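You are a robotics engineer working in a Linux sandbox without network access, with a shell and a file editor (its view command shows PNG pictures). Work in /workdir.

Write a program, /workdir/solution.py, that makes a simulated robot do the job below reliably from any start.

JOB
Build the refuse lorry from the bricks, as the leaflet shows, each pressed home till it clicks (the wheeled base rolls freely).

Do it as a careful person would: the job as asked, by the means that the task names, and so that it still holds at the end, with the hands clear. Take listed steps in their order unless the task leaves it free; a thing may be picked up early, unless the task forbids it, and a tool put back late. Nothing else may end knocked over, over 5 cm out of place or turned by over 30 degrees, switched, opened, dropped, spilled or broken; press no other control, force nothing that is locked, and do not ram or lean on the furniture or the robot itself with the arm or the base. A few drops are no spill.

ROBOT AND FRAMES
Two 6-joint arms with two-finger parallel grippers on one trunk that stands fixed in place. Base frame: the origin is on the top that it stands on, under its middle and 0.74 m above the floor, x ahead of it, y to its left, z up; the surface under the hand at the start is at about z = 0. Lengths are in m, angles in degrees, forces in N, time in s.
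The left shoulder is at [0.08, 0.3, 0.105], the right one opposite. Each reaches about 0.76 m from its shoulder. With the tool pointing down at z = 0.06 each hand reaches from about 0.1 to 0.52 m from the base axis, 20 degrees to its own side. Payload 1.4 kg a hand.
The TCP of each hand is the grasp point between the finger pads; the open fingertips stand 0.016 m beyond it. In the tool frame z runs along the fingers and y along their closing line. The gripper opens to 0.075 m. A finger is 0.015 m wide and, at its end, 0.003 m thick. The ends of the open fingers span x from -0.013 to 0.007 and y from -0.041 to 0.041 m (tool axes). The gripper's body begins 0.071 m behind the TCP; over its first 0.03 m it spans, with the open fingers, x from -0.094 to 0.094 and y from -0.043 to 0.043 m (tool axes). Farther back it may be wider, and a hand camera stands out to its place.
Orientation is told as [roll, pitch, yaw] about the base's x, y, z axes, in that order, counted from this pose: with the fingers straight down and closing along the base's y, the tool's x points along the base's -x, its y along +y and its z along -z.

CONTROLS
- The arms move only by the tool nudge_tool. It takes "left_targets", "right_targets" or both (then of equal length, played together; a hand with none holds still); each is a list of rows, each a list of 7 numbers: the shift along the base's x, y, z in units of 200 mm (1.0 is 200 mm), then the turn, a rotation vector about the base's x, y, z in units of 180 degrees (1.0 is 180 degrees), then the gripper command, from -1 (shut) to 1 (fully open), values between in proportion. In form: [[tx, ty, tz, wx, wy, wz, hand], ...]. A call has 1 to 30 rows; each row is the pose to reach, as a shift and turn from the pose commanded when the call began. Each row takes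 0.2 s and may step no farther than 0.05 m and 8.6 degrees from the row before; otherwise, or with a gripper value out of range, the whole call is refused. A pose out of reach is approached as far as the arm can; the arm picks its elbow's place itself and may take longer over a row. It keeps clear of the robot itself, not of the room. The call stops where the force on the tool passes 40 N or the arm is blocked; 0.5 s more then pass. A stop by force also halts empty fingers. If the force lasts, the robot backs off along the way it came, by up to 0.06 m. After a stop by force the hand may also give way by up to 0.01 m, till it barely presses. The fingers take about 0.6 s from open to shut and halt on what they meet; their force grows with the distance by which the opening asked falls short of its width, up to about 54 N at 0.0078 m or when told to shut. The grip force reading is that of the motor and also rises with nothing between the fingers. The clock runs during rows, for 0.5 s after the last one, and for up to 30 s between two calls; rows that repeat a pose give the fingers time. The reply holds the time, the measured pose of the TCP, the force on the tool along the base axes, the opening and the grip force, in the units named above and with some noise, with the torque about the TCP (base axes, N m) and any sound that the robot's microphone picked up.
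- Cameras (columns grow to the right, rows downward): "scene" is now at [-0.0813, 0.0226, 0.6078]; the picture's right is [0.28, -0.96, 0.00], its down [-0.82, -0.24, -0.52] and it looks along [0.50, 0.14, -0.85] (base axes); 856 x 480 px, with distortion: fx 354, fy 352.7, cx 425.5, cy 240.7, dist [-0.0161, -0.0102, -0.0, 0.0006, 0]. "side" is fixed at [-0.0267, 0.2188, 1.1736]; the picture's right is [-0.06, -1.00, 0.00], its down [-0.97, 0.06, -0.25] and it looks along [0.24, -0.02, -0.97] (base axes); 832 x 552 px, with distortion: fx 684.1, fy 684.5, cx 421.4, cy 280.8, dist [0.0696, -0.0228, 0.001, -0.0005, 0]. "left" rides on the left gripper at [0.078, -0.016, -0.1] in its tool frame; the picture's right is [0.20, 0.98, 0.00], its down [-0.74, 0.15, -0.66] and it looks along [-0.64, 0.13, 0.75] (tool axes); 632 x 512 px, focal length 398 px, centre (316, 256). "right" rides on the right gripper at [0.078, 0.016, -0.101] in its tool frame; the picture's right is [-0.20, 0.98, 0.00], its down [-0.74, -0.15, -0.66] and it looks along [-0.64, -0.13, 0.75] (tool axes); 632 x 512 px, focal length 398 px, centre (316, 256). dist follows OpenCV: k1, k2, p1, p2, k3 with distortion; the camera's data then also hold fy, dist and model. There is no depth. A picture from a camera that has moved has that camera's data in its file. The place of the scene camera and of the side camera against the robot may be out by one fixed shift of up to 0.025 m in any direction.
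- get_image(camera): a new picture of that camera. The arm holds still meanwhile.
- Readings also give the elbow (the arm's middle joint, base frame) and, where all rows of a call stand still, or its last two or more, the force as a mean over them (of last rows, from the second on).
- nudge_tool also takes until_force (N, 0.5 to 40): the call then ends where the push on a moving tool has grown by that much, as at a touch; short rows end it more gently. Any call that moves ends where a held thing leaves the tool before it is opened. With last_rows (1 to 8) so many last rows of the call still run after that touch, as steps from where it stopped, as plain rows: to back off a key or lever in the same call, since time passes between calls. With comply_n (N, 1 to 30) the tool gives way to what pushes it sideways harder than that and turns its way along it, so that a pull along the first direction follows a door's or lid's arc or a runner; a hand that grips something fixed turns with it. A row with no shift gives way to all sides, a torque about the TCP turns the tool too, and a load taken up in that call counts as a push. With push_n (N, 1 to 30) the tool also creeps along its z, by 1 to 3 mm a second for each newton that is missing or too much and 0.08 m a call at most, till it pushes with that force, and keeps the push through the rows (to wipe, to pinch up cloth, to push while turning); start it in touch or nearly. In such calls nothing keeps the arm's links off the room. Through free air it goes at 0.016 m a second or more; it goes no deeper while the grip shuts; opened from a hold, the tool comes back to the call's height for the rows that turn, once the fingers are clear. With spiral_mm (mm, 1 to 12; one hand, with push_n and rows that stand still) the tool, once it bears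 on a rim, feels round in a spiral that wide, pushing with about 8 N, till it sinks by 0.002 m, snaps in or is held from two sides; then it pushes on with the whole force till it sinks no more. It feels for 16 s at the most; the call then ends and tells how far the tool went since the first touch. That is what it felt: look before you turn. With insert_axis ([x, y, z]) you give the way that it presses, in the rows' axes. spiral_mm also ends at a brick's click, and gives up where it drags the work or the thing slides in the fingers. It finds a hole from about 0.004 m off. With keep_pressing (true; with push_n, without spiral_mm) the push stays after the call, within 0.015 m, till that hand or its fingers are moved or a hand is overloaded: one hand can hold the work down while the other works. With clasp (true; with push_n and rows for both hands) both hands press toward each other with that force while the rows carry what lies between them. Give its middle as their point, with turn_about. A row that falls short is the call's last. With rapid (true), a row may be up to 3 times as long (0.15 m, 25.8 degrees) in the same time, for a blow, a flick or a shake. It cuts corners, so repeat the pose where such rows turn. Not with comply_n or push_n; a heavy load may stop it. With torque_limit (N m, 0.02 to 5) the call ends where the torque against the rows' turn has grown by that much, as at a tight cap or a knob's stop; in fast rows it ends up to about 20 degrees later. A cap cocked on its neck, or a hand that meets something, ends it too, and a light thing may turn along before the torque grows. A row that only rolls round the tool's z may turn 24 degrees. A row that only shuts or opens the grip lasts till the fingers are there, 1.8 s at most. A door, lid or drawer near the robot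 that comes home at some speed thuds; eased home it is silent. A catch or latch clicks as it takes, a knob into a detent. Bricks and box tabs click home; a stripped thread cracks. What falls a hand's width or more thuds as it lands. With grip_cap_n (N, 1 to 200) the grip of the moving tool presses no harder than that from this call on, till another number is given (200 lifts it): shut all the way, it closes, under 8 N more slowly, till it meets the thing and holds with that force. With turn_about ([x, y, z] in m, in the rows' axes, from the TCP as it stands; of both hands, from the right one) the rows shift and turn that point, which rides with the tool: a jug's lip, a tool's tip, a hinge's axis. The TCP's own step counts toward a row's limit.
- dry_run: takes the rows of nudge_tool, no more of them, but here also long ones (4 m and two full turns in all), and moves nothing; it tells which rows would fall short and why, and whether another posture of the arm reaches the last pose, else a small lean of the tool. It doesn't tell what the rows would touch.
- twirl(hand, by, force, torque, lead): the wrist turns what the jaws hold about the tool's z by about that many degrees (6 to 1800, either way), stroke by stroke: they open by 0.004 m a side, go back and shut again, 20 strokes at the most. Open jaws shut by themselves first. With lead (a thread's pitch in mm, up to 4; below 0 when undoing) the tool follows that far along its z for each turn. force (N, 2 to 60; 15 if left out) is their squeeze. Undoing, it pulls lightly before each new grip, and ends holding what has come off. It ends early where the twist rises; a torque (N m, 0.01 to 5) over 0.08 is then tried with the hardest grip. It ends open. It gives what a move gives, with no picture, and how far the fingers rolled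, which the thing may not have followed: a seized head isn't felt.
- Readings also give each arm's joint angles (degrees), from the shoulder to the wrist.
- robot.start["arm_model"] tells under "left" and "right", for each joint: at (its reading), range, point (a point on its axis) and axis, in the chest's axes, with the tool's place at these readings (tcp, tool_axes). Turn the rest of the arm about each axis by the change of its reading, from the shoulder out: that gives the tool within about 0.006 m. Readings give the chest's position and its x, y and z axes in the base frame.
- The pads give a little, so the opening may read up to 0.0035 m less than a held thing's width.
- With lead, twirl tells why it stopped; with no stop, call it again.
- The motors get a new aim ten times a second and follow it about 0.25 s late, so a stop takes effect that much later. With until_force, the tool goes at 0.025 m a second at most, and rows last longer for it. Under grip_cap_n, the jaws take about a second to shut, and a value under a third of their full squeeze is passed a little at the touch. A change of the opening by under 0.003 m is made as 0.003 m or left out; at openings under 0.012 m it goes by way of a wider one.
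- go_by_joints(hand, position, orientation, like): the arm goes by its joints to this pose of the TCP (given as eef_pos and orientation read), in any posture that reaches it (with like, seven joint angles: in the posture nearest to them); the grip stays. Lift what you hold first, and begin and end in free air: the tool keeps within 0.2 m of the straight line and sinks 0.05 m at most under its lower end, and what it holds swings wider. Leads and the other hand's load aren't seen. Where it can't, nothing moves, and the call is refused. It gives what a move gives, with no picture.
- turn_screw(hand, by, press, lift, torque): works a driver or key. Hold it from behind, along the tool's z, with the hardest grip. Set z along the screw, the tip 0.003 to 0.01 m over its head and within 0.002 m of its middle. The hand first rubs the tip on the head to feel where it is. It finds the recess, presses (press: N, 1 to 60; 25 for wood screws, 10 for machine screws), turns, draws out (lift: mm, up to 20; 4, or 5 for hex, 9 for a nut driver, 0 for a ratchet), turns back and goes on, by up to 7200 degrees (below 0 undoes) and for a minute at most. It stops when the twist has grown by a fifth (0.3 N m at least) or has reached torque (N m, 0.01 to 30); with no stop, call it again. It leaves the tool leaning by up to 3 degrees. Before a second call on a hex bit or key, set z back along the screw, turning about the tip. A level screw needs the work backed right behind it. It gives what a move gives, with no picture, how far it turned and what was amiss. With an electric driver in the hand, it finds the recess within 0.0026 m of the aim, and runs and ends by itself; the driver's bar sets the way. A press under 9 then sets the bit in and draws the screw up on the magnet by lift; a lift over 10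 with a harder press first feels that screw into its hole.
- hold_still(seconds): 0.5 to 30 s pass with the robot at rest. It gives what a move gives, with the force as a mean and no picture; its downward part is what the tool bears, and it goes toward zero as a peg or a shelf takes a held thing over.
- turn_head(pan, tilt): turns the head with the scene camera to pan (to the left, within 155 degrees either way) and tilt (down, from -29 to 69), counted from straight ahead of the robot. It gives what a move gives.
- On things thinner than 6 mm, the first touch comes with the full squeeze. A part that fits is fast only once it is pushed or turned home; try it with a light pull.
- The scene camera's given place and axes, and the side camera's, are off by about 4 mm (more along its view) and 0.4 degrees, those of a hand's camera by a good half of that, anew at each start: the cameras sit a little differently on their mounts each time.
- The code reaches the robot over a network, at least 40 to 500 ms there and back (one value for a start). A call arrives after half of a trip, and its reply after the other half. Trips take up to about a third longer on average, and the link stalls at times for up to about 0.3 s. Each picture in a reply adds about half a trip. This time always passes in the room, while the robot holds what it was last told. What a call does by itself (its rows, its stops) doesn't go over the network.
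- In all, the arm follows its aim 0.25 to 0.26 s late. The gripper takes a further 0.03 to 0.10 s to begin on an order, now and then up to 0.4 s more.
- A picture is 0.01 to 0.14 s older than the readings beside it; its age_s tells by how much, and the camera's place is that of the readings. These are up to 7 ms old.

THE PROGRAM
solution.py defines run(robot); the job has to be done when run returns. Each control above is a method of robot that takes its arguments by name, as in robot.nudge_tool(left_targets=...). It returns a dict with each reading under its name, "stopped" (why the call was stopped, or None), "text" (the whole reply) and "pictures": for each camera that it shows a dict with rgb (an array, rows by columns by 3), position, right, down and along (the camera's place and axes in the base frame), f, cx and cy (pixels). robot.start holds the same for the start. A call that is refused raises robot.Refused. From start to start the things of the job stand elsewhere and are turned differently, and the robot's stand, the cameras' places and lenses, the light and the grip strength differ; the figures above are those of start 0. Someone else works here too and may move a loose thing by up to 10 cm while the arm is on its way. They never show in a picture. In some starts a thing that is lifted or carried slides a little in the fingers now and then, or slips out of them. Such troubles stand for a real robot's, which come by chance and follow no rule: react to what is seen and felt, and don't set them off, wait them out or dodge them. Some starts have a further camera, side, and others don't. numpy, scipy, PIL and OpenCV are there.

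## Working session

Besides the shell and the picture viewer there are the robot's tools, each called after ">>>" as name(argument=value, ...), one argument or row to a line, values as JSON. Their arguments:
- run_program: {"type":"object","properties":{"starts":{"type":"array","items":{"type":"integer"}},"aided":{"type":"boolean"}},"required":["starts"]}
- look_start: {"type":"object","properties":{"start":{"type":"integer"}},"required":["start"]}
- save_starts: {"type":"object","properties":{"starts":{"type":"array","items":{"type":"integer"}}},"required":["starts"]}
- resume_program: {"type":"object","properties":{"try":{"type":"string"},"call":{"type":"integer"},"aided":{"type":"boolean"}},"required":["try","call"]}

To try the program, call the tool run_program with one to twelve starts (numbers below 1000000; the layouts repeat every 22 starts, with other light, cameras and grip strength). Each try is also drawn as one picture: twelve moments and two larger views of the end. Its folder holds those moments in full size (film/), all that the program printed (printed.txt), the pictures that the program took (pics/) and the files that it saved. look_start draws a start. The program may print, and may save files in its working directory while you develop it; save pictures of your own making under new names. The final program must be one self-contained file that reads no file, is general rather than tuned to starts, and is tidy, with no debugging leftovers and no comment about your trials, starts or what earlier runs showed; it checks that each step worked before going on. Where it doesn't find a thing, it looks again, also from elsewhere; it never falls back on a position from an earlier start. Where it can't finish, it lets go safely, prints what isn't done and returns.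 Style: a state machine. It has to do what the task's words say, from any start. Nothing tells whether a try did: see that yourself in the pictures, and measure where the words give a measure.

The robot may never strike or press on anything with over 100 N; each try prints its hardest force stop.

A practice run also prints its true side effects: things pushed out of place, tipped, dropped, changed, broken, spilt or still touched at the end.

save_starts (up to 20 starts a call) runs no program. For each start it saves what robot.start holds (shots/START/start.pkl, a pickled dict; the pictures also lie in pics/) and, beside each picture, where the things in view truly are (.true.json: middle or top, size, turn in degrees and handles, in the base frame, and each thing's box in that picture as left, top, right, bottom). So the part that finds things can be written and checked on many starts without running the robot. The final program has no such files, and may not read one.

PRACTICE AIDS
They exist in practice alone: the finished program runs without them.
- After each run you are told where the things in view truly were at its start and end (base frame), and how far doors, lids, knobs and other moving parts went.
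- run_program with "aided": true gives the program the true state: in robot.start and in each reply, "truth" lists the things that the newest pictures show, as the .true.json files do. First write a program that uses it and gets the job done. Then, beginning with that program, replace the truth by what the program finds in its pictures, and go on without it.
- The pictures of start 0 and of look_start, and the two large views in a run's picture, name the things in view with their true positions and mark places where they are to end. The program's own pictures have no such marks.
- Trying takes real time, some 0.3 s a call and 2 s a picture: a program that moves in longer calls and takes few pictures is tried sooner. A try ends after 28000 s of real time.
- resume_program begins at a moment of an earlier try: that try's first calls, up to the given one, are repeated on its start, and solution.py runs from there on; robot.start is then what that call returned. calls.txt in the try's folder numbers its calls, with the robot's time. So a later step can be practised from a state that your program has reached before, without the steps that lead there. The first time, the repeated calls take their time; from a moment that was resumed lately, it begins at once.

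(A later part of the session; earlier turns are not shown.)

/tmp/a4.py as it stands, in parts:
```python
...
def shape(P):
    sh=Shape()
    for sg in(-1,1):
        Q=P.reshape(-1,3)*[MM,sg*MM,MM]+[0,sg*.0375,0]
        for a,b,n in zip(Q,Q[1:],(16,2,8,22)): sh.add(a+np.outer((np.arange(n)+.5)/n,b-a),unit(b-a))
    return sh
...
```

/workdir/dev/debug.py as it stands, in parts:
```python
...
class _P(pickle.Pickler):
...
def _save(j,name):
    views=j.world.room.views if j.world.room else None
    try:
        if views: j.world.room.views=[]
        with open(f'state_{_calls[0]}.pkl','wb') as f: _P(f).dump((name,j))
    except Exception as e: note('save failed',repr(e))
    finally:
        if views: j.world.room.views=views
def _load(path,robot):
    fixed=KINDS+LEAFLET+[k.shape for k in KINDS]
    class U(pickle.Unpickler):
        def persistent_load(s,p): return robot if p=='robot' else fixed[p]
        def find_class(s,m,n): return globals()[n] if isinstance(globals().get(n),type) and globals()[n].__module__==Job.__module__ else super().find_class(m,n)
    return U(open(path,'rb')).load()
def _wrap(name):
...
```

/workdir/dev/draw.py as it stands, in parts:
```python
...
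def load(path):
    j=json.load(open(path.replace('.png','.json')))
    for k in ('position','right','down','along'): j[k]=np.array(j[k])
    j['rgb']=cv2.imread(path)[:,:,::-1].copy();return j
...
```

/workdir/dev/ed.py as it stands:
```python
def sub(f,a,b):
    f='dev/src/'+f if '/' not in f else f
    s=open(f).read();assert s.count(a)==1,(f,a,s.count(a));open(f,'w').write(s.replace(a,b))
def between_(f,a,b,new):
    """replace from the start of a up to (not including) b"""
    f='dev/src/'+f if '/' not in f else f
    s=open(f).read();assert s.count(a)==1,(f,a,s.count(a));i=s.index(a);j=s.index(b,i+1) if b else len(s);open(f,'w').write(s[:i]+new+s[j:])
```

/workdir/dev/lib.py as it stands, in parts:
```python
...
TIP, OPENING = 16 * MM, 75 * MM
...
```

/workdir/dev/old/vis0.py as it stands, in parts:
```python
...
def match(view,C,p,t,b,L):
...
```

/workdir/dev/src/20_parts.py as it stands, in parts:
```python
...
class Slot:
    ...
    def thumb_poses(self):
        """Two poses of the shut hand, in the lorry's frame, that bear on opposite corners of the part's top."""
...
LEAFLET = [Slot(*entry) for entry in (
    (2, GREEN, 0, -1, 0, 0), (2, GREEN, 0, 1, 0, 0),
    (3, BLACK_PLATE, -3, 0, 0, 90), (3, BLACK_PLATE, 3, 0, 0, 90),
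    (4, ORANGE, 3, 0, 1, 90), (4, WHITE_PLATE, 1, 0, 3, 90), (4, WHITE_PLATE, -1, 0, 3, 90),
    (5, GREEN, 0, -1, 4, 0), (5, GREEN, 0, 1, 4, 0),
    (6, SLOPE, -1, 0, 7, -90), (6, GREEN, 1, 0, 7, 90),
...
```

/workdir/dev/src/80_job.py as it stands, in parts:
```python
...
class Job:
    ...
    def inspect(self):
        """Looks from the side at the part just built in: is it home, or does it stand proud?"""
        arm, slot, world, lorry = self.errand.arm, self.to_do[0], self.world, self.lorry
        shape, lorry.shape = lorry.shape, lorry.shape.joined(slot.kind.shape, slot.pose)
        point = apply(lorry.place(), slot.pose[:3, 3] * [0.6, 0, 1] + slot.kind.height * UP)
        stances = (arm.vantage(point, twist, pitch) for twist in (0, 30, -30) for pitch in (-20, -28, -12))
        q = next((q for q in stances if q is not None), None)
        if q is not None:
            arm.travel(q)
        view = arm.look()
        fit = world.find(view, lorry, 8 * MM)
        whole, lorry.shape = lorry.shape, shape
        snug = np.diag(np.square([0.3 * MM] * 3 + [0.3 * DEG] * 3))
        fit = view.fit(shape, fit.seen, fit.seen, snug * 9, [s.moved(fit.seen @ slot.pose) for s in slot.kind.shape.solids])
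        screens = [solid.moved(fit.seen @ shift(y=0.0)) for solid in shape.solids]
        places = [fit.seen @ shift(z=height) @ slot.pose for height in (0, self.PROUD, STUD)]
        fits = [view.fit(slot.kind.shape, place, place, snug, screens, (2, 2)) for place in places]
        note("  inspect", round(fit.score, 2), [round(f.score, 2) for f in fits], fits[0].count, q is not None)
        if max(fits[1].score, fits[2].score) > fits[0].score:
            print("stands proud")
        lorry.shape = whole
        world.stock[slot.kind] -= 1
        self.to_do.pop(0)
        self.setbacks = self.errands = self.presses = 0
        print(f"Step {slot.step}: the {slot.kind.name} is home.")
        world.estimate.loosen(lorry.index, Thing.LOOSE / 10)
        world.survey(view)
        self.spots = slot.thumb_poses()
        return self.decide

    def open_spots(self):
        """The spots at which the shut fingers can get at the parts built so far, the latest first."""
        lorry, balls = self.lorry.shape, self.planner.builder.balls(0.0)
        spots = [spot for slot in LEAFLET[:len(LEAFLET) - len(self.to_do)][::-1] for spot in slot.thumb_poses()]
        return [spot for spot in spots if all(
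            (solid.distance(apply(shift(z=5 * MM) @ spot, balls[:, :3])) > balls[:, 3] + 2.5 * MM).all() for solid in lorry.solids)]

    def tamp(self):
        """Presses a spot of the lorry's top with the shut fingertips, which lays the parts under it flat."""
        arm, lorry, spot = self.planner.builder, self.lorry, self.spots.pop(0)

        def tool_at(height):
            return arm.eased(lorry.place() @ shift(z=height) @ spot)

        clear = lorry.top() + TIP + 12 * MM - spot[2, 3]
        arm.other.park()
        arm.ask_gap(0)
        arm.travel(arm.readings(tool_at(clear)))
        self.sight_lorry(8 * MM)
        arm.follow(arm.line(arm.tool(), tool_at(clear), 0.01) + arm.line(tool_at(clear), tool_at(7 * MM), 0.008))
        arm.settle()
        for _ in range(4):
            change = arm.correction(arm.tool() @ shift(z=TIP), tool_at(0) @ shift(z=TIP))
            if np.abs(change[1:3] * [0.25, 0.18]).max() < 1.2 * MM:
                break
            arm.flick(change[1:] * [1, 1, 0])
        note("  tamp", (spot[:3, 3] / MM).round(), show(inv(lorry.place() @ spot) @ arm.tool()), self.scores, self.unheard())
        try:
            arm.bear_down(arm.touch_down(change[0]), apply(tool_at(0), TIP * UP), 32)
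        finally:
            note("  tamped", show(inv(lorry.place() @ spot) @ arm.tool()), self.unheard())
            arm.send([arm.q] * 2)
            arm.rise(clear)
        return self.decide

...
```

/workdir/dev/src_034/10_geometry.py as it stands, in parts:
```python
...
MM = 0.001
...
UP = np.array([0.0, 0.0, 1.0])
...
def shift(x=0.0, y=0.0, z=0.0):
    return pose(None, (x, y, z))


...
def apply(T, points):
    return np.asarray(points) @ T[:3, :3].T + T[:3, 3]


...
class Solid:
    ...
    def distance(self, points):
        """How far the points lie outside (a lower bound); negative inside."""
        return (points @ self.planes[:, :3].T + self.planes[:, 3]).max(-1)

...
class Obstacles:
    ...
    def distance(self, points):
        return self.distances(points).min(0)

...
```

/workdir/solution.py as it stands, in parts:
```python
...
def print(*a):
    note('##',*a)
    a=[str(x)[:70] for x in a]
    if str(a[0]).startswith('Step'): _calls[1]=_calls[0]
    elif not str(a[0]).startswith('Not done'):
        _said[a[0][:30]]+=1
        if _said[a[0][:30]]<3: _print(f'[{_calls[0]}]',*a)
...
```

```bash
cd /workdir; sed -n 1,110p dev/src/30_vision.py; df -h /workdir | tail -1; du -sh runs
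```

```text
# ---------------------------------------------------------------- fitting shapes to pictures

class Fit:
    """A shape's pose in a camera's frame, what the picture tells of it, and how well the edges agree."""

    def __init__(self, seen, information=np.zeros((6, 6)), tension=np.zeros(6), score=0.0, count=0, share=0.0):
        self.seen, self.information, self.tension = seen, information, tension
        self.score, self.count, self.share = score, count, share

    def evidence(self):
        return self.count * (self.score - 0.5)

    def pull(self, expected):
        """The picture's own measure of the way from an expected pose, times the information."""
        return self.tension + self.information @ log6(inv(expected) @ self.seen)


def camera_pose(picture):
    u, _, v = np.linalg.svd(np.c_[picture["right"], picture["down"], picture["along"]])
    return pose(u @ v, picture["position"])


def grown(mask, pixels):
    return cv2.dilate(mask.astype(np.uint8), np.ones((2 * pixels + 1,) * 2)) > 0


class View:
    """One picture, free of distortion, with the means to tell its colours and fit shapes to its edges."""

    MARGIN = 100

    def __init__(self, picture):
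        self.focal = picture["f"]
        self.centre = np.array([picture["cx"], picture["cy"]]) - 0.5
        self.rgb = np.ascontiguousarray(picture["rgb"])
        self.height, self.width = self.rgb.shape[:2]
        if picture.get("dist") is not None:
            ideal = np.array([[self.focal, 0, self.centre[0]], [0, self.focal, self.centre[1]], [0, 0, 1]])
            real = ideal.copy()
            real[1, 1] = picture.get("fy", self.focal)
            self.rgb = cv2.undistort(self.rgb, real, np.array(picture["dist"], float), None, ideal)
        self.camera = camera_pose(picture)
        self.smooth = cv2.GaussianBlur(self.rgb.astype(np.float32), (0, 0), 0.7) + 25
        self.last_row = self.height - 4
        self.screens = []

    def project(self, points):
        return points[..., :2] / np.maximum(points[..., 2:], 1e-3) * self.focal + self.centre

    def rays(self, pixels):
        pixels = np.asarray(pixels, float)
        return np.concatenate([(pixels - self.centre) / self.focal, np.ones_like(pixels[..., :1])], -1)

    def on_level(self, pixels, z=0.0):
        rays = self.rays(pixels) @ self.camera[:3, :3].T
        return self.camera[:3, 3] + rays * (z - self.camera[2, 3]) / np.minimum(rays[..., 2:], -1e-3)

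    def sample(self, image, points, camera=None):
        """The image's values where it shows these points of the room; 0 for points out of view."""
        pixels = self.project(apply(inv(self.camera if camera is None else camera), points))
        inside = (pixels >= 0).all(-1) & (pixels < [self.width - 1, self.last_row]).all(-1)
        pixels = np.round(pixels * inside[..., None]).astype(int)
        return image[pixels[..., 1], pixels[..., 0]] * inside

    def outline(self, points):
        return cv2.convexHull(np.clip(self.project(points), -2000, 2000).round().astype(np.int32))

    def silhouette(self, points):
        """The mask of the hull of some points in the camera's frame."""
        mask = np.zeros((self.height, self.width), np.uint8)
        return cv2.fillConvexPoly(mask, self.outline(points), 1) > 0

    @cached_property
    def colours(self):
        """A mask for each colour, told by how it differs from the pale green of the table."""
        red, green, blue = cv2.split(np.log(cv2.GaussianBlur(self.smooth, (0, 0), 0.8) - 17))
        traits = [green - (red + blue) / 2, red - blue, red - green, (red + green + blue) / 3]
        likely = ((traits[0] > 0.05) & (traits[0] < 0.2) & (traits[3] > 4.2))[::4, ::4]
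        usual = [np.median(trait[::4, ::4][likely]) for trait in traits] if likely.sum() > 200 else [0.1, 0, -0.1, 5]
        tint, warmth, redness, light = (trait - np.float32(value) for trait, value in zip(traits, usual))
        warm, cold = warmth > 0.6, (warmth < -0.5) & (warmth < redness - 0.3)
        orange = warm & (redness - 0.1 > 0.24 * warmth)
        verdant = (tint > 0.25) & ~warm & ~cold
        plain = ((tint < -0.032) | (light < -1.1)) & ~grown(warm | cold | verdant, 2)
        return {"orange": orange, "yellow": warm & ~orange, "blue": cold, "green": verdant, "plain": plain,
                "black": plain & (light < -1.65),
                "table": (tint > -0.05) & (tint < 0.15) & (np.abs(warmth) < 0.3) & (light > -1.1)}

    def shade(self, mask):
        """Dark or pale. Glare can make a black part's top look white, but never its sides and hollows."""
        return "dark" if self.colours["black"][mask].mean() > 0.03 else "pale"

    @cached_property
    def unscreened(self):
        """The mask of what the hand, and what it holds, leave open."""
        hidden = np.zeros((self.height, self.width), bool)
        hidden[self.last_row:] = True
        for solid in self.screens:
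            hidden |= self.silhouette(solid.corners)
        return ~grown(hidden, 14)

    def visible(self, shape, seen, screens=()):
        """The samples of a shape that nothing screens, and how many face the camera in all."""
        eye = inv(seen)[:3, 3]
        index = np.arange(len(shape.points))
        for solid in shape.solids:
            index = index[~solid.hides(shape.points[index], eye, -0.15 * MM)]
        if shape.studs:
/dev/vda        252G  6.3G   75G   8% /
4.4G	runs
```

```bash
cd /workdir; cat dev/src/40_kinematics.py | sed -n 1,110p; cat /tmp/t1.py; cat dev/ed.py
```

```text
# ---------------------------------------------------------------- the arm's kinematics, bulk and calibration

# Joints: swing, shoulder, elbow, wrist pitch, wrist roll, twist.
# At zero the upper arm is upright, the forearm level and the tool points down.
LOWEST = np.array([-140, -86, -66, -176, -86, -116]) * DEG
HIGHEST = np.array([140, 116, 76, -3, 86, 116]) * DEG
STIFFNESS = np.array([80.0, 80.0, 80.0, 10.0, 10.0, 10.0])
FRICTION_LAG = np.array([0.4, 0.95, 0.75, 0.62, 0.66, 0.6]) * DEG
UPPER_ARM, FOREARM = np.array([0, 0, 0.264]), np.array([0.245, 0, 0.06])
WRIST, HAND = np.array([0, 0, -0.074]), np.array([-0.044, 0, -0.1663])
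SHOULDER_OUT = 0.02
TIP, OPENING = 16 * MM, 75 * MM


def chain(q, foot):
    """Points on the six joint axes, the axes, and the pose of the TCP."""
    swung = rz(q[0])
    shoulder = foot + swung[:, 0] * SHOULDER_OUT
    elbow = shoulder + swung @ ry(q[1]) @ UPPER_ARM
    wrist = elbow + swung @ ry(q[1] + q[2]) @ FOREARM
    pitched = swung @ ry(q[1] + q[2] + q[3])
    knuckle = wrist + pitched @ WRIST
    R = pitched @ rx(q[4]) @ rz(q[5])
    points = np.array([foot, shoulder, elbow, wrist, knuckle, knuckle])
    axes = np.array([UP, swung[:, 1], swung[:, 1], swung[:, 1], pitched[:, 0], R[:, 2]])
    return points, axes, pose(R @ DOWN, knuckle + R @ HAND)


def forward(q, foot):
    return chain(q, foot)[2]


def jacobian(q, foot, point):
    points, axes, _ = chain(q, foot)
    return np.vstack([np.cross(axes, point - points).T, axes.T])


def inverse(T, foot):
    """The joint angles for a pose of the TCP, or None where it is beyond the arm's length."""
    R = T[:3, :3] @ DOWN
    knuckle = T[:3, 3] - R @ HAND - foot
    swing = np.arctan2(knuckle[1], knuckle[0])
    R = rz(-swing) @ R
    pitch = np.arctan2(R[0, 2], R[2, 2])
    out = np.hypot(knuckle[0], knuckle[1]) - SHOULDER_OUT - WRIST[2] * np.sin(pitch)
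    high = knuckle[2] - WRIST[2] * np.cos(pitch)
    upper, fore, span = UPPER_ARM[2], np.hypot(FOREARM[0], FOREARM[2]), np.hypot(out, high)
    if not upper - fore < span < upper + fore:
        return None
    shoulder = np.arctan2(out, high) - np.arccos((upper ** 2 + span ** 2 - fore ** 2) / (2 * upper * span))
    elbow = np.arccos((span ** 2 - upper ** 2 - fore ** 2) / (2 * upper * fore)) - np.arctan2(FOREARM[0], FOREARM[2])
    return np.array([swing, shoulder, elbow, pitch - shoulder - elbow,
                     -np.arcsin(np.clip(R[1, 2], -1, 1)), np.arctan2(R[1, 0], R[1, 1])])


def finger_solids(gap):
    """The two fingers in the tool frame, each as a slim end and a thick root."""
    end = [(7, 0, 16), (7, 3, 16), (-7.5, 0, 16), (-7.5, 3, 16), (7, 0.5, -15), (7, 7, -15), (-31, 1, -15), (-31, 4, -15)]
    root = end[4:] + [(7, 3, -65), (7, 24, -65), (7, 24, -50), (-60, 3, -52), (-60, 12, -52), (-60, 3, -71), (-60, 20, -71)]
    return [Solid(np.array(part) * [MM, side * MM, MM] + [0, side * gap / 2, 0])
            for side in (-1, 1) for part in (end, root)]


def fingertips():
    """The outline of the open fingers' ends, as the hand's camera sees it."""
    shape = Shape()
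    for side in (-1, 1):
        outline = np.array([(6.3, 6.2, -4.1), (6.3, 2.6, 15.9), (5.4, 0.1, 15.7), (-5.1, -0.1, 15.2), (-23.8, 0.3, -5.7)])
        outline = outline * [MM, side * MM, MM] + [0, side * OPENING / 2, 0]
        for a, b in zip(outline, outline[1:]):
            shape.line(a, b)
    return shape


def hand_balls(gap, side):
    """Balls (x, y, z, radius) in the tool frame that fill the fingers, the gripper and the camera."""
    out = 1 if side == "right" else -1
    balls = [(x, y, -75, 22) for x in (-72, -43, -14) for y in (-24, 24)]
    balls += [(-44, 0, -110, 34), (-44, 0, -150, 34), (-44, 0, -185, 40)]
    balls += [(20, 10 * out, -100, 12), (48, 13 * out, -100, 12), (80, 16 * out, -103, 24)]
    blade = [(14, -6, 2), (7, -10, 2.5), (-1, -16, 3), (-10, -23, 4), (-21, -30, 6), (-37, -40, 9), (-56, -68, 14)]
    for (z, far, radius), sign in itertools.product(blade, (-1, 1)):
        balls += [(x, sign * (gap / MM / 2 + radius - 0.5), z, radius) for x in np.linspace(7 - radius, far, 4)]
    return np.array(balls) * MM


def link_balls(points, axes):
    """Balls along the upper arm, the forearm and the wrist's outboard motor, given the joints' axes."""
    _, shoulder, elbow, wrist, knuckle, _ = points
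    bulge = elbow + (wrist - elbow) * 0.2 + 0.035 * UP
    centres = [shoulder + t * (elbow - shoulder) for t in (0.5, 0.75, 1.0)]
    centres += [bulge + t * (wrist - bulge) for t in (0, 0.33, 0.67, 1)]
    centres += [(wrist + knuckle) / 2 + 0.04 * axes[4], knuckle + 0.058 * axes[4]]
    return np.c_[centres, [0.045] * 3 + [0.042] * 6]


def segment_distance(points, a, b):
    along = np.clip((points - a) @ (b - a) / ((b - a) @ (b - a)), 0, 1)
    return np.linalg.norm(points - a - np.outer(along, b - a), axis=1)


class Filter:
    """A Kalman filter over the errors of both arms and the places of all things."""

    def __init__(self):
        self.mean, self.covariance = np.zeros(0), np.zeros((0, 0))

    def add(self, mean, covariance):
import sys;sys.path.insert(0,'/workdir/dev');from lib import *
np.set_printoptions(precision=1,suppress=True,linewidth=200)
balls=hand_balls(0.0,'left');shape=BASE.shape
for k,slot in enumerate(LEAFLET):
    shape=shape.joined(slot.kind.shape,slot.pose)
    ok=[(i,j) for i in range(k,-1,-1) for j,spot in enumerate(LEAFLET[i].thumb_poses()) if all((s.distance(apply(shift(z=5*MM)@spot,balls[:,:3]))>balls[:,3]+2.5*MM).all() for s in shape.solids)]
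    print(k,slot.kind.name,[p[:3,3]/MM for p in slot.thumb_poses()],' '.join('%d%s'%(i,'ab'[j]) for i,j in ok))
def sub(f,a,b):
    f='dev/src/'+f if '/' not in f else f
    s=open(f).read();assert s.count(a)==1,(f,a,s.count(a));open(f,'w').write(s.replace(a,b))
def between_(f,a,b,new):
    """replace from the start of a up to (not including) b"""
    f='dev/src/'+f if '/' not in f else f
    s=open(f).read();assert s.count(a)==1,(f,a,s.count(a));i=s.index(a);j=s.index(b,i+1) if b else len(s);open(f,'w').write(s[:i]+new+s[j:])
```

```bash
cd /workdir; cat > /tmp/e.py <<'EOF'
import sys;sys.path.insert(0,'dev')
from ed import *
between_('80_job.py','    def open_spots(self):','    def tamp(self):','''    def open_spots(self):
        """The spots at which the shut fingers can get at the parts built so far, the latest first."""
        solids, balls = self.lorry.shape.solids, self.planner.builder.balls(0.0)

        def is_open(spot):
            fingers = apply(shift(z=5 * MM) @ spot, balls[:, :3])
            return all(solid.distance(apply(spot, TIP * UP)) > -1 * MM
                       and (solid.distance(fingers) > balls[:, 3] + 2.5 * MM).all() for solid in solids)

        built = LEAFLET[:len(LEAFLET) - len(self.to_do)]
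        return [spot for slot in built[::-1] for spot in slot.thumb_poses() if is_open(spot)]

''')
sub('80_job.py','''        self.spots = slot.thumb_poses()
''','''        self.spots, self.round = slot.thumb_poses(), False
        self.excused *= bool(self.to_do)
''')
sub('dev/debug.py','''        if views: j.world.room.views=[]
        with open(f'state_{_calls[0]}.pkl','wb') as f''','''        if views:
            import copy,gzip
            j.world.room.views=[copy.copy(v) for v in views]
            for v in j.world.room.views: v.rgb=v.smooth=None
        import gzip
        with gzip.open(f'state_{_calls[0]}.pkl','wb',1) as f''')
sub('dev/debug.py',"return U(open(path,'rb')).load()","return U(__import__('gzip').open(path,'rb')).load()")
EOF
python3 /tmp/e.py; python3 dev/build.py dev/debug.py; cat dev/bench.py | head -60; sed -n 95,150p dev/src/10_geometry.py
```

```text
"""Kinematic bench: runs the real Job logic with perfect sight on recorded and random layouts."""
import sys,os,time,pickle,json;sys.path.insert(0,os.path.dirname(__file__))
import lib;from lib import *
LOG=[]
lib.note=lambda *a:None;lib.show=lambda T:0;lib.print=lambda *a:LOG.append(' '.join(map(str,a)))
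START=pickle.load(open('shots/0/start.pkl','rb'))
NAMES={'dark grey wheeled base':BASE,'green two-by-four brick':GREEN,'black two-by-four building plate':BLACK_PLATE,'orange two-by-four brick':ORANGE,'white two-by-four building plate':WHITE_PLATE,'green two-by-four sloped brick':SLOPE,'orange one-by-four brick':ORANGE_SLIM,'white one-by-four window frame':WINDOW,'grey two-by-four building tile':GREY_TILE}
def truth(s): return json.load(open(f'shots/{s%22}/pics/000_scene.true.json'))['things']
class Rb:
    start=START
    class Refused(Exception): pass
ROOMS=pickle.load(open('dev/rooms.pkl','rb'))
def make_room(n,feet):
    low,high,mid,yaw=ROOMS[n];xc=high[0]-0.395;yc=(low[1]+high[1])/2
    class R(Room):
        def measure(s):
            s.frame=np.eye(4);s.low=np.array([xc-.402,yc-0.602,0]);s.high=np.array([xc+.402,yc+0.602,0])
            half=s.LEAFLET_WIDTH/2+.01;side=[(-.01,0),(s.LEAFLET_DEPTH-.01,s.LEAFLET_HEIGHT),(.3,s.LEAFLET_HEIGHT),(.3,0)]
            s.fixtures=s.walls()+[Solid([(x,y,z) for x,z in side for y in(-half,half)]).moved(shift(mid[0]+.015,mid[1]))];s.doubt=8*MM
    return R([],feet),xc,yc
def layout(seed):
    rng=np.random.default_rng(seed);room,xc,yc=make_room(seed%22,[np.array([.06,.3,.105]),np.array([.06,-.3,.105])])
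    if seed<22: L=[(NAMES[t['name']],flat(*t['centre'][:2],t['yaw']*DEG)) for t in truth(seed)]
    else: L=[(BASE,flat(xc+rng.uniform(-.03,.08),yc+rng.uniform(-.06,.07),rng.uniform(0,6.3)))]
    need=Counter([s.kind for s in LEAFLET])-Counter(k for k,_ in L);c=L[0][1][:2,3]
    for k in need.elements():
        while True:
            a=rng.uniform(0,6.3);p=np.r_[c+rng.triangular(.1,.3,.58)*np.array([np.cos(a),np.sin(a)]),0];T=flat(*p[:2],rng.uniform(0,6.3))
            if p[0]<xc-.3 or np.linalg.norm(p)<.09 or not room.on_table(p,.055) or not room.is_open(p[None],.025)[0] or not room.is_open(apply(T,k.shape.corners()),.004).all(): continue
            if min(np.linalg.norm(p[:2]-f[:2]) for f in room.feet)<.09 or np.linalg.norm(p[:2]-c)<.12: continue
            if min(np.linalg.norm(p-x[:3,3]) for _,x in L)>.078: break
        L.append((k,T))
    return room,L
class V: load=Fit(np.eye(4),score=1)
def b_send(s,aims): s.calls+=1+len(aims)//30
def b_follow(s,path,press=0):
    balls=hand_balls(s.gap,s.side);room=s.world.room;ob=Obstacles((room.fixtures,0),(room.mast+s.other.bulk(),0))
    for q in path[::2]+path[-1:]:
        c=ob.clearances(np.r_[np.c_[apply(s.calibration.tool(q),balls[:,:3]),balls[:,3]],link_balls(*s.calibration.chain(q)[:2])])
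        s.world.least=min(s.world.least,c.min())
    s.q=s.aim=path[-1];s.calls+=1+len(path)//30
def b_permits(s,path):
    b=hand_balls(OPENING,s.side)
    for q in path:
        pts,_,T=chain(q,s.foot);h=np.c_[apply(T,b[:,:3]),b[:,3]]
        if s.elbow_room(pts,h)<46*MM or (np.linalg.norm(h[:,:2],axis=1)-h[:,3]).min()<40*MM: return False
    return True
def b_gap(s,gap):
    s.ask_gap(gap);s.calls+=1;e=s.job.errand
    s.gap=gap if gap else max(e.grasp.width-1.5*MM,0)
def b_look(s,background=None): s.calls+=1;return V
Arm.send,Arm.follow,Arm.permits,Arm.set_gap,Arm.look=b_send,b_follow,b_permits,b_gap,b_look
Arm.ask_gap=lambda s,g:setattr(s,'gap',g);Arm.settle=lambda s:None;Arm.flick=lambda s,c:None
World.survey=lambda s,v:None;Room.register=lambda s,t:None
class J(Job):
    def view_room(s): return s.study_base
    def search(s): return s.decide
    def confirm(s,arm,thing): arm.calls+=1;return 0.0
    scores=0
    def sight_both(s,*a,**k): return inv(s.lorry.place())@s.errand.arm.tool()@s.errand.arm.load.seat

def between(A, B, t):
    """The pose a share t of the way from A to B."""
    return A @ exp6(log6(inv(A) @ B) * t)


class Solid:
    """A convex body, kept as its corners and its bounding planes."""

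    def __init__(self, corners, planes=None):
        self.corners = np.asarray(corners, float)
        if planes is None:
            planes = np.unique(ConvexHull(self.corners).equations.round(6), axis=0)
        self.planes = planes

    def moved(self, T):
        normals = self.planes[:, :3] @ T[:3, :3].T
        return Solid(apply(T, self.corners), np.c_[normals, self.planes[:, 3] - normals @ T[:3, 3]])

    def distance(self, points):
        """How far the points lie outside (a lower bound); negative inside."""
        return (points @ self.planes[:, :3].T + self.planes[:, 3]).max(-1)

    def hides(self, points, eye, grow):
        room = grow - (points @ self.planes[:, :3].T + self.planes[:, 3])
        rate = (eye - points) @ self.planes[:, :3].T
        t = room / np.where(np.abs(rate) < 1e-12, 1e-12, rate)
        return np.where(rate < 0, t, 0).max(1) < np.where(rate >= 0, t, 1).min(1)


def box(low, high):
    corners = np.array(list(itertools.product(*zip(low, high))), float)
    return Solid(corners, np.c_[np.r_[np.eye(3), -np.eye(3)], np.r_[np.negative(high), low]])


def box_round(points, margin=0.0):
    return box(np.min(points, axis=0) - margin, np.max(points, axis=0) + margin)


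class Obstacles:
    """Solids with six planes at most, each with a margin, against which balls are tested all at once."""

    def __init__(self, *groups):
        self.planes = np.array([np.resize(solid.planes, (6, 4)) - [0, 0, 0, margin]
                                for solids, margin in groups for solid in solids])

    def distances(self, points):
        return (self.planes[..., :3] @ points.T + self.planes[..., 3:]).max(1)

    def distance(self, points):
        return self.distances(points).min(0)

    def clearances(self, balls):
        """The room that the balls have from each solid."""
        return (self.distances(balls[:, :3]) - balls[:, 3]).min(1)
```

>>> run_program(
  starts=[12,33,35,17],
)

```text
start 12: the program ran to its end; ended at 2671 s after 1653 calls; force stops 0; side effects: none; picture: runs/039_start12/film.png
truly, at the start (base frame, m): dark grey wheeled base middle [0.314, -0.135, 0.018], turned 73.0 degrees; green two-by-four brick middle [0.164, 0.086, 0.012], turned -136.0 degrees; green two-by-four brick middle [0.36, -0.485, 0.012], turned -32.0 degrees; black two-by-four building plate middle [0.425, -0.191, 0.005], turned -56.0 degrees; black two-by-four building plate middle [0.183, -0.416, 0.005], turned -85.0 degrees; orange two-by-four brick middle [0.379, 0.024, 0.012], turned -42.0 degrees; white two-by-four building plate middle [0.085, 0.106, 0.005], turned -65.0 degrees; white two-by-four building plate middle [0.261, 0.025, 0.005], turned -66.0 degrees; green two-by-four brick middle [0.208, 0.377, 0.012], turned -80.0 degrees; green two-by-four brick middle [0.361, 0.32, 0.012], turned -4.0 degrees; green two-by-four sloped brick middle [0.365, -0.384, 0.012], turned 92.0 degrees; green two-by-four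 brick middle [0.279, -0.272, 0.012], turned 98.0 degrees; orange one-by-four brick middle [0.434, 0.118, 0.012], turned 9.0 degrees; orange one-by-four brick middle [0.354, 0.205, 0.012], turned -76.0 degrees; white one-by-four window frame middle [0.239, 0.137, 0.021], turned 85.0 degrees; grey two-by-four building tile middle [0.518, 0.186, 0.003], turned -27.0 degrees
truly, at the end (base frame, m): dark grey wheeled base middle [0.308, -0.134, 0.018], turned 139.0 degrees; green two-by-four brick middle [0.297, -0.146, 0.069], turned 139.0 degrees; green two-by-four brick middle [0.318, -0.122, 0.044], turned 139.0 degrees; black two-by-four building plate middle [0.344, -0.165, 0.037], turned 49.0 degrees; black two-by-four building plate middle [0.272, -0.102, 0.037], turned 49.0 degrees; orange two-by-four brick middle [0.344, -0.165, 0.05], turned 49.0 degrees; white two-by-four building plate middle [0.296, -0.123, 0.057], turned 49.0 degrees; white two-by-four building plate middle [0.32, -0.144, 0.057], turned -131.0 degrees; green two-by-four brick middle [0.32, -0.144, 0.089], turned 49.0 degrees; green two-by-four brick middle [0.318, -0.122, 0.069], turned -41.0 degrees; green two-by-four sloped brick middle [0.296, -0.123, 0.089], turned 139.0 degrees; green two-by-four brick middle [0.297, -0.146, 0.044], turned 139.0 degrees; orange one-by-four brick middle [0.338, -0.16, 0.069], turned 49.0 degrees; orange one-by-four brick middle [0.338, -0.16, 0.089], turned 49.0 degrees; white one-by-four window frame middle [0.35, -0.171, 0.079], turned -131.0 degrees; grey two-by-four building tile middle [0.32, -0.144, 0.099], turned -131.0 degrees
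[377] descend: the orange 2x4 brick is not where it was
[837] grip: the right arm fell short: stopped in row 5 (right hand): the hel
[838] The orange 1x4 brick has fallen.
[861] grip: the left arm fell short: stopped in row 5 (left hand): the held 
[862] The orange 1x4 brick has fallen.
[1265] put_down: the right arm has no free way
[1294] bring: the right arm has no free way
[1584] reach: the yellow round brick is not where it was
placed 20 clicks 20 calls 1653 cpu 85

start 33: the program ran to its end; ended at 2333 s after 1545 calls; force stops 0; side effects: none; picture: runs/039_start33/film.png
truly, at the start (base frame, m): dark grey wheeled base middle [0.356, 0.227, 0.018], turned -73.0 degrees; green two-by-four brick middle [0.485, 0.253, 0.012], turned -133.0 degrees; green two-by-four brick middle [0.401, -0.121, 0.012], turned 71.0 degrees; black two-by-four building plate middle [0.335, 0.057, 0.005], turned -173.0 degrees; black two-by-four building plate middle [0.384, -0.015, 0.005], turned -178.0 degrees; orange two-by-four brick middle [0.477, -0.016, 0.012], turned -140.0 degrees; white two-by-four building plate middle [0.267, 0.678, 0.005], turned -86.0 degrees; white two-by-four building plate middle [0.413, 0.419, 0.005], turned -148.0 degrees; green two-by-four brick middle [0.585, 0.614, 0.012], turned -83.0 degrees; green two-by-four brick middle [0.158, 0.429, 0.012], turned 126.0 degrees; green two-by-four sloped brick middle [0.164, 0.185, 0.012], turned 135.0 degrees; green two-by-four brick middle [0.154, 0.068, 0.012], turned 64.0 degrees; orange one-by-four brick middle [0.132, 0.646, 0.012], turned 65.0 degrees; orange one-by-four brick middle [0.187, 0.348, 0.012], turned -176.0 degrees; white one-by-four window frame middle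 [0.437, 0.525, 0.021], turned -83.0 degrees; grey two-by-four building tile middle [0.612, 0.517, 0.003], turned 53.0 degrees
truly, at the end (base frame, m): dark grey wheeled base middle [0.358, 0.269, 0.018], turned -101.0 degrees; green two-by-four brick middle [0.342, 0.272, 0.044], turned 79.0 degrees; green two-by-four brick middle [0.374, 0.266, 0.069], turned -101.0 degrees; black two-by-four building plate middle [0.367, 0.316, 0.037], turned -11.0 degrees; black two-by-four building plate middle [0.349, 0.222, 0.037], turned 169.0 degrees; orange two-by-four brick middle [0.349, 0.222, 0.05], turned -11.0 degrees; white two-by-four building plate middle [0.361, 0.285, 0.057], turned -11.0 degrees; white two-by-four building plate middle [0.355, 0.254, 0.057], turned -11.0 degrees; green two-by-four brick middle [0.355, 0.254, 0.089], turned 169.0 degrees; green two-by-four brick middle [0.342, 0.272, 0.069], turned -101.0 degrees; green two-by-four sloped brick middle [0.361, 0.285, 0.089], turned 79.0 degrees; green two-by-four brick middle [0.374, 0.266, 0.044], turned -101.0 degrees; orange one-by-four brick middle [0.35, 0.23, 0.069], turned 169.0 degrees; orange one-by-four brick middle [0.35, 0.23, 0.089], turned -11.0 degrees; white one-by-four window frame middle [0.347, 0.214, 0.079], turned -11.0 degrees; grey two-by-four building tile middle [0.355, 0.254, 0.099], turned 169.0 degrees
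[246] reach: the black plate is not where it was
[764] descend: the fingers did not get down beside the green 2x4 brick
[896] reach: the left arm has no free way
[903] reach: the left arm has no free way
[1073] put_down: there is no room for the grey tile
[1402] bring: the yellow tile sits badly in the fingers
[1428] bring: the left arm has no free way
placed 20 clicks 20 calls 1545 cpu 72

start 35: the program ran to its end; ended at 1584 s after 840 calls; force stops 0; side effects: none; picture: runs/039_start35/film.png
truly, at the start (base frame, m): dark grey wheeled base middle [0.326, 0.237, 0.018], turned -82.0 degrees; green two-by-four brick middle [0.091, 0.578, 0.012], turned 30.0 degrees; green two-by-four brick middle [0.206, 0.304, 0.012], turned 97.0 degrees; black two-by-four building plate middle [0.429, -0.018, 0.005], turned -152.0 degrees; black two-by-four building plate middle [0.377, -0.136, 0.005], turned -142.0 degrees; orange two-by-four brick middle [0.345, -0.236, 0.012], turned 171.0 degrees; white two-by-four building plate middle [0.591, 0.62, 0.005], turned 91.0 degrees; white two-by-four building plate middle [0.252, 0.397, 0.005], turned -13.0 degrees; green two-by-four brick middle [0.189, 0.588, 0.012], turned 152.0 degrees; green two-by-four brick middle [0.527, 0.536, 0.012], turned -42.0 degrees; green two-by-four sloped brick middle [0.136, 0.037, 0.012], turned 64.0 degrees; green two-by-four brick middle [0.219, 0.166, 0.012], turned 16.0 degrees; orange one-by-four brick middle [0.158, 0.455, 0.012], turned 51.0 degrees; orange one-by-four brick middle [0.299, 0.527, 0.012], turned 116.0 degrees; white one-by-four window frame middle [0.273, 0.618, 0.021], turned -174.0 degrees; grey two-by-four building tile middle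 [0.409, 0.477, 0.003], turned -6.0 degrees
truly, at the end (base frame, m): dark grey wheeled base middle [0.352, 0.245, 0.018], turned -103.0 degrees; green two-by-four brick middle [0.337, 0.248, 0.069], turned -103.0 degrees; green two-by-four brick middle [0.273, 0.259, 0.012], turned 86.0 degrees; black two-by-four building plate middle [0.363, 0.292, 0.037], turned 167.0 degrees; black two-by-four building plate middle [0.342, 0.198, 0.037], turned 167.0 degrees; orange two-by-four brick middle [0.342, 0.198, 0.05], turned -13.0 degrees; white two-by-four building plate middle [0.356, 0.26, 0.057], turned 167.0 degrees; white two-by-four building plate middle [0.349, 0.229, 0.057], turned 167.0 degrees; green two-by-four brick middle [0.368, 0.241, 0.044], turned 77.0 degrees; green two-by-four brick middle [0.527, 0.536, 0.012], turned -42.0 degrees; green two-by-four sloped brick middle [0.136, 0.037, 0.012], turned 64.0 degrees; green two-by-four brick middle [0.337, 0.248, 0.044], turned 77.0 degrees; orange one-by-four brick middle [0.158, 0.455, 0.012], turned 51.0 degrees; orange one-by-four brick middle [0.299, 0.527, 0.012], turned 116.0 degrees; white one-by-four window frame middle [0.273, 0.618, 0.021], turned -174.0 degrees; grey two-by-four building tile middle [0.409, 0.477, 0.003], turned -6.0 degrees
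[567] descend: the green 2x4 brick is not where it was
[637] search: not found: green 2x4 brick
[697] search: not found: green 2x4 brick
CAP
placed 8 clicks 8 calls 841 cpu 356

start 17: the program ran to its end; ended at 2255 s after 1332 calls; force stops 0; side effects: none; picture: runs/039_start17/film.png
truly, at the start (base frame, m): dark grey wheeled base middle [0.375, 0.217, 0.018], turned 91.0 degrees; green two-by-four brick middle [0.475, 0.246, 0.012], turned 130.0 degrees; green two-by-four brick middle [0.487, 0.169, 0.012], turned 166.0 degrees; black two-by-four building plate middle [0.253, 0.034, 0.005], turned 136.0 degrees; black two-by-four building plate middle [0.201, -0.038, 0.005], turned 2.0 degrees; orange two-by-four brick middle [0.219, 0.153, 0.012], turned -76.0 degrees; white two-by-four building plate middle [0.605, 0.595, 0.005], turned -63.0 degrees; white two-by-four building plate middle [0.336, 0.448, 0.005], turned 18.0 degrees; green two-by-four brick middle [0.527, 0.488, 0.012], turned -97.0 degrees; green two-by-four brick middle [0.178, 0.322, 0.012], turned 178.0 degrees; green two-by-four sloped brick middle [0.093, 0.154, 0.012], turned -91.0 degrees; green two-by-four brick middle [0.282, -0.18, 0.012], turned -42.0 degrees; orange one-by-four brick middle [0.243, 0.28, 0.012], turned -79.0 degrees; orange one-by-four brick middle [0.148, 0.538, 0.012], turned 9.0 degrees; white one-by-four window frame middle [0.274, 0.679, 0.021], turned -173.0 degrees; grey two-by-four building tile middle [0.382, 0.35, 0.003], turned 71.0 degrees
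truly, at the end (base frame, m): dark grey wheeled base middle [0.359, 0.304, 0.018], turned 88.0 degrees; green two-by-four brick middle [0.343, 0.304, 0.044], turned 88.0 degrees; green two-by-four brick middle [0.375, 0.303, 0.044], turned -92.0 degrees; black two-by-four building plate middle [0.36, 0.352, 0.037], turned -2.0 degrees; black two-by-four building plate middle [0.357, 0.256, 0.037], turned -2.0 degrees; orange two-by-four brick middle [0.357, 0.256, 0.05], turned 178.0 degrees; white two-by-four building plate middle [0.359, 0.32, 0.057], turned -2.0 degrees; white two-by-four building plate middle [0.358, 0.288, 0.057], turned 178.0 degrees; green two-by-four brick middle [0.375, 0.303, 0.069], turned -92.0 degrees; green two-by-four brick middle [0.343, 0.304, 0.069], turned 88.0 degrees; green two-by-four sloped brick middle [0.359, 0.32, 0.089], turned 88.0 degrees; green two-by-four brick middle [0.358, 0.288, 0.089], turned -2.0 degrees; orange one-by-four brick middle [0.357, 0.264, 0.089], turned -2.0 degrees; orange one-by-four brick middle [0.357, 0.264, 0.069], turned 178.0 degrees; white one-by-four window frame middle [0.357, 0.248, 0.079], turned -2.0 degrees; grey two-by-four building tile middle [0.358, 0.288, 0.099], turned 178.0 degrees
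[88] descend: the way to the green 2x4 brick is no longer free
[647] descend: the left arm fell short: None
[654] reach: the left arm has no free way
placed 20 clicks 20 calls 1332 cpu 63
```

```bash
cd /workdir; cp -r dev/src dev/src_039; cp solution.py dev/solution_039.py
cat > dev/clicks.py <<'EOF'
import sys,re
for r in sys.argv[1:]:
    st='';out=[];cur=[]
    for l in open(r+'/notes.txt'):
        m=re.match(r'\[(\d+)\] > (\w+)',l)
        if m:
            st=m[2]
            if st in('press','tamp','try_lifting','start_over','recover'): cur.append({'press':'P','tamp':'t','try_lifting':'L','start_over':'S','recover':'R'}[st])
            if st=='inspect': cur.append('|')
        if 'rock' in l: cur.append('r')
        if 'heard' in l: cur.append(''.join('+' if w=='click' else '-' if w=='pop' else '!' for w in re.findall('click|pop|thud|crack',l))+('' if st in('press','tamp') else '@'+st))
        if '> reach' in l and cur and '|' in cur: out.append(''.join(cur));cur=[]
    out.append(''.join(cur))
    print(r.split('/')[-1],' '.join(f'{i}:{o}' for i,o in enumerate(out)))
EOF
python3 dev/clicks.py runs/039_*; grep -c . runs/039_start35/notes.txt; awk -F'[][]' '$2>=535 && $2<=600' runs/039_start35/notes.txt | cut -c1-220
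```

```text
039_start12 0:P+|tt 1:P+|tt 2:P+|tt 3:Pr+r|tt 4:RP+|tt 5:P+|tt 6:P+|tt 7:P+|tt 8:P+|tt 9:P+r|tt 10:P+|tt 11:RRP+r|tt 12:P+|tt 13:P+|tt 14:P+r|tt 15:P+|tt 16:RRPrrrLPrrrLPrrr|t+t 17:P+|tt 18:PrrrLPrrrLP+|tt 19:RP+|tt
039_start17 0:RP+|tt 1:P+|tt 2:P+|tt 3:P+|tt 4:P+r|tt 5:P+|tt 6:P+|tt 7:P+r|tt 8:P+|tt 9:RRPrrr|t+t 10:Prrr|tt+ 11:P+r|tt 12:P+|tt 13:P+r|tt 14:P+r|tt 15:P+|tt 16:P+|tt 17:P+|tt 18:P+|tt 19:P+|tt
039_start33 0:P+|tt 1:P+|tt 2:RP+|tt 3:Prr+r|tt 4:P+|tt 5:P+|tt 6:P+r|tt 7:P+|tt 8:P+|tt 9:Pr+r|tt 10:RP+|tt 11:P+|tt 12:RRRRRRP+|tt 13:P+|tt 14:RP+r|tt 15:P+|tt 16:P+|tt 17:P+|tt 18:RRP+|tt 19:P+|tt
039_start35 0:P+|tt 1:P+|tt 2:P+|tt 3:P+|tt 4:P+|tt 5:P+r|tt 6:P+|tt 7:P+r|tt 8:RRRRR
682
[535]    nudge_tool ['heard: click']
[535]   rock 1 8 [ 0.08 -1.07  2.78 -3.09  0.19 -0.03]
[536] > release 29
[538] > inspect 29
[540]   inspect 0.85 (0.87, 0.29, 0.28) 327 True
[540] ## Step 5: the green 2x4 brick is home.
[540] > decide 30
[540] > tamp 30
[545]   tamp [ 24. -24.  97.] [-0.7 -0.4 -4.2  0.1 -0.3  0.2] (0.82, 0.89) 0
[547]   lean 24 8 [-1.6  0.4 23.6] [ 0.09 -0.61  0.23 -0.53  0.05 -0.09]
[548]   lean 32 8 [-0.6 -0.6 29.3] [-0.02  0.    0.63 -0.65  0.02  0.02]
[549]   lean 35 8 [-1.1  1.3 30.3] [ 0.04  0.02  0.72 -0.75  0.02 -0.03]
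[549]   tamped [-0.3 -0.1  8.  -0.   1.8  0.2] 0
[551] > decide 30
[551] > tamp 30
[556]   tamp [-24.  -8.  97.] [-0.5 -0.2 -5.4 -0.  -0.1 -0.3] (0.83, 0.94) 0
[558]   lean 24 8 [ 0.4  0.3 24.4] [-0.08 -0.48  0.22 -0.53 -0.03  0.08]
[559]   lean 32 8 [-1.5  0.7 28.3] [ 0.04 -0.09  0.45 -0.63 -0.18 -0.05]
[560]   lean 35 8 [-1.8  0.1 30.3] [-0.01  0.22  0.68 -0.77 -0.14 -0.  ]
[560]   tamped [-0.4 -0.8  9.1  0.4  2.3 -0.3] 0
[562] > decide 30
[562] > reach 30 left green 2x4 brick [ 0.21  0.3  96.9 ] tilt 8 w 0.032 to [  0.25   0.04 -53.31]
[565] > descend 30
[567] ## descend: the green 2x4 brick is not where it was
[567] > recover 30
[571] > decide 31
[571] > search 31
[578] !! nudge_tool ['t: 1008.6', 'right hand out of reach, approached as far as the arm can: row 26 (row 26: joint 4 at its end (1 is at the shoulder); short by 0.009 m and 3.0 degrees)', "right joints allow a turn abou
[578] search: the right arm fell short: None
[579] search: the right arm has no free way
[580] search: the right arm has no free way
[581] search: the right arm has no free way
[582] search: the right arm has no free way
[583] search: the right arm has no free way
[584] search: the right arm has no free way
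[585] search: the right arm has no free way
[586] search: the right arm has no free way
[587] search: the right arm has no free way
[588] search: the right arm has no free way
[589] search: the right arm has no free way
[590] search: the right arm has no free way
[591] search: the right arm has no free way
[592] search: the right arm has no free way
[593] search: the right arm has no free way
[594] search: the right arm has no free way
[595] search: the right arm has no free way
[596] search: the right arm has no free way
[597] search: the right arm has no free way
[598] search: the right arm has no free way
[599] search: the right arm has no free way
[600] search: the right arm has no free way
```

```bash
cd /workdir; cat dev/src/60_search.py; awk -F'[][]' '$2>=600' runs/039_start35/notes.txt | sed 's/^\[[0-9]*\] //' | cut -c1-150 | uniq -c; grep '^\[578\]' runs/039_start35/notes.txt | cut -c1-900; python3 dev/pics.py runs/039_start35 563 578 1 3 0.6
```

```text
# ---------------------------------------------------------------- searching the table

class Scout:
    """Picks, for one arm, the poses from which its camera sees most of what still needs a look."""

    STANCES = [(0.22, 0.13, 15), (0.27, 0.15, -5), (0.36, 0.16, -12), (0.46, 0.15, -20), (0.55, 0.14, -30)]

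    def __init__(self, arm):
        self.arm, self.world = arm, arm.world
        poses = [pose(rz(swing * DEG) @ ry(pitch * DEG) @ rx(roll * DEG) @ rz(twist * DEG) @ DOWN,
                      arm.foot * [1, 1, 0] + rz(swing * DEG) @ [out, 0, high])
                 for swing in range(-120, 121, 15) for out, high, pitch in self.STANCES
                 for twist, roll in ((-90, -10), (-45, 10), (0, 0), (45, -10), (90, 10))]
        self.stances = [q for q in map(arm.solve, poses) if q is not None]
        self.visited = []

    def covers(self, q, cells):
        camera = self.arm.calibration.tool(q) @ self.arm.calibration.mount()
        local = apply(inv(camera), cells)
        across, down = np.abs(local[:, 0]) / local[:, 2], local[:, 1] / local[:, 2]
        framed = (across < 0.62) & (down > -0.48) & ((down < -0.15) | (across < 0.13) & (down < 0.2))
        return framed & (local[:, 2] > 0) & (np.linalg.norm(local, axis=1) < min(World.RANGE - 0.04, 2.2 * camera[2, 3]))

    def aimed(self, cells, weights):
        """Readings, drawn by chance, from which the camera looks right at one of these cells."""
        arm, chance, found = self.arm, np.random.default_rng(self.world.looks), []
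        for cell in chance.choice(cells, 600, p=weights / weights.sum()):
            pitch, roll, twist = chance.uniform((-65, -45, -112), (45, 45, 112)) * DEG
            R = rz(bearing(cell - arm.foot)) @ ry(pitch) @ rx(roll) @ rz(twist) @ DOWN
            sight = apply(arm.calibration.mount(), unit(np.array([0, -0.3, 1])) * chance.uniform(0.22, 0.32))
            T = pose(R, cell - R @ sight)
            if T[2, 3] > 0.09:
                found.append(arm.solve(T))
        return [q for q in found if q is not None]

    def best(self):
        """The gain and the readings of the most telling pose that is free: a stance or, once these run low, any."""
        arm, wanted = self.arm, self.world.unseen > 0.01
        cells, weights = self.world.cells[wanted], self.world.unseen[wanted]
        if not len(cells):
            return 0.0, None
        own = np.linalg.norm(cells - arm.foot, axis=1) < np.linalg.norm(cells - arm.other.foot, axis=1) + 0.1
        weights = weights * np.where(own, 1.0, 0.1)
        best = self.best_of(self.stances, cells, weights)
        if best[0] < 10:
            best = self.best_of(self.stances + self.aimed(cells, weights), cells, weights)
        return best

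    def best_of(self, readings, cells, weights):
        arm = self.arm
        gains = np.array([weights[self.covers(q, cells)].sum() for q in readings])
        gains /= 1 + np.abs((readings - arm.q) * [1, 1, 1, 0.3, 0.3, 0.3]).sum(1) / 3
        for q in self.visited:
            gains *= np.where(np.abs(readings - q).max(1) < 12 * DEG, 0.2, 1.0)
        balls, obstacles = arm.balls(), arm.obstacles(15 * MM)
        return next(((gains[i], readings[i]) for i in np.argsort(-gains)
                     if arm.clearance(readings[i], balls, obstacles) > 5 * MM), (0.0, None))

    def visit(self, q):
        self.visited.append(q)
        self.arm.other.park()
        self.arm.travel(q)
        self.world.survey(self.arm.look())
     37 search: the right arm has no free way
      1 ## search: not found: green 2x4 brick
      1 > recover 98
      1 > search 98
     60 search: the right arm has no free way
      1 ## search: not found: green 2x4 brick
      1 > recover 175
      1 > search 175
     60 search: the right arm has no free way
      1 ## search: not found: green 2x4 brick
      1 > recover 256
      1 > search 256
     60 search: the right arm has no free way
      1 ## search: not found: green 2x4 brick
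      1 > recover 328
      1 > search 328
     24 search: the right arm has no free way
[578] !! nudge_tool ['t: 1008.6', 'right hand out of reach, approached as far as the arm can: row 26 (row 26: joint 4 at its end (1 is at the shoulder); short by 0.009 m and 3.0 degrees)', "right joints allow a turn about the tool's z of: [0.0, 0.0]"]
[578] search: the right arm fell short: None
```

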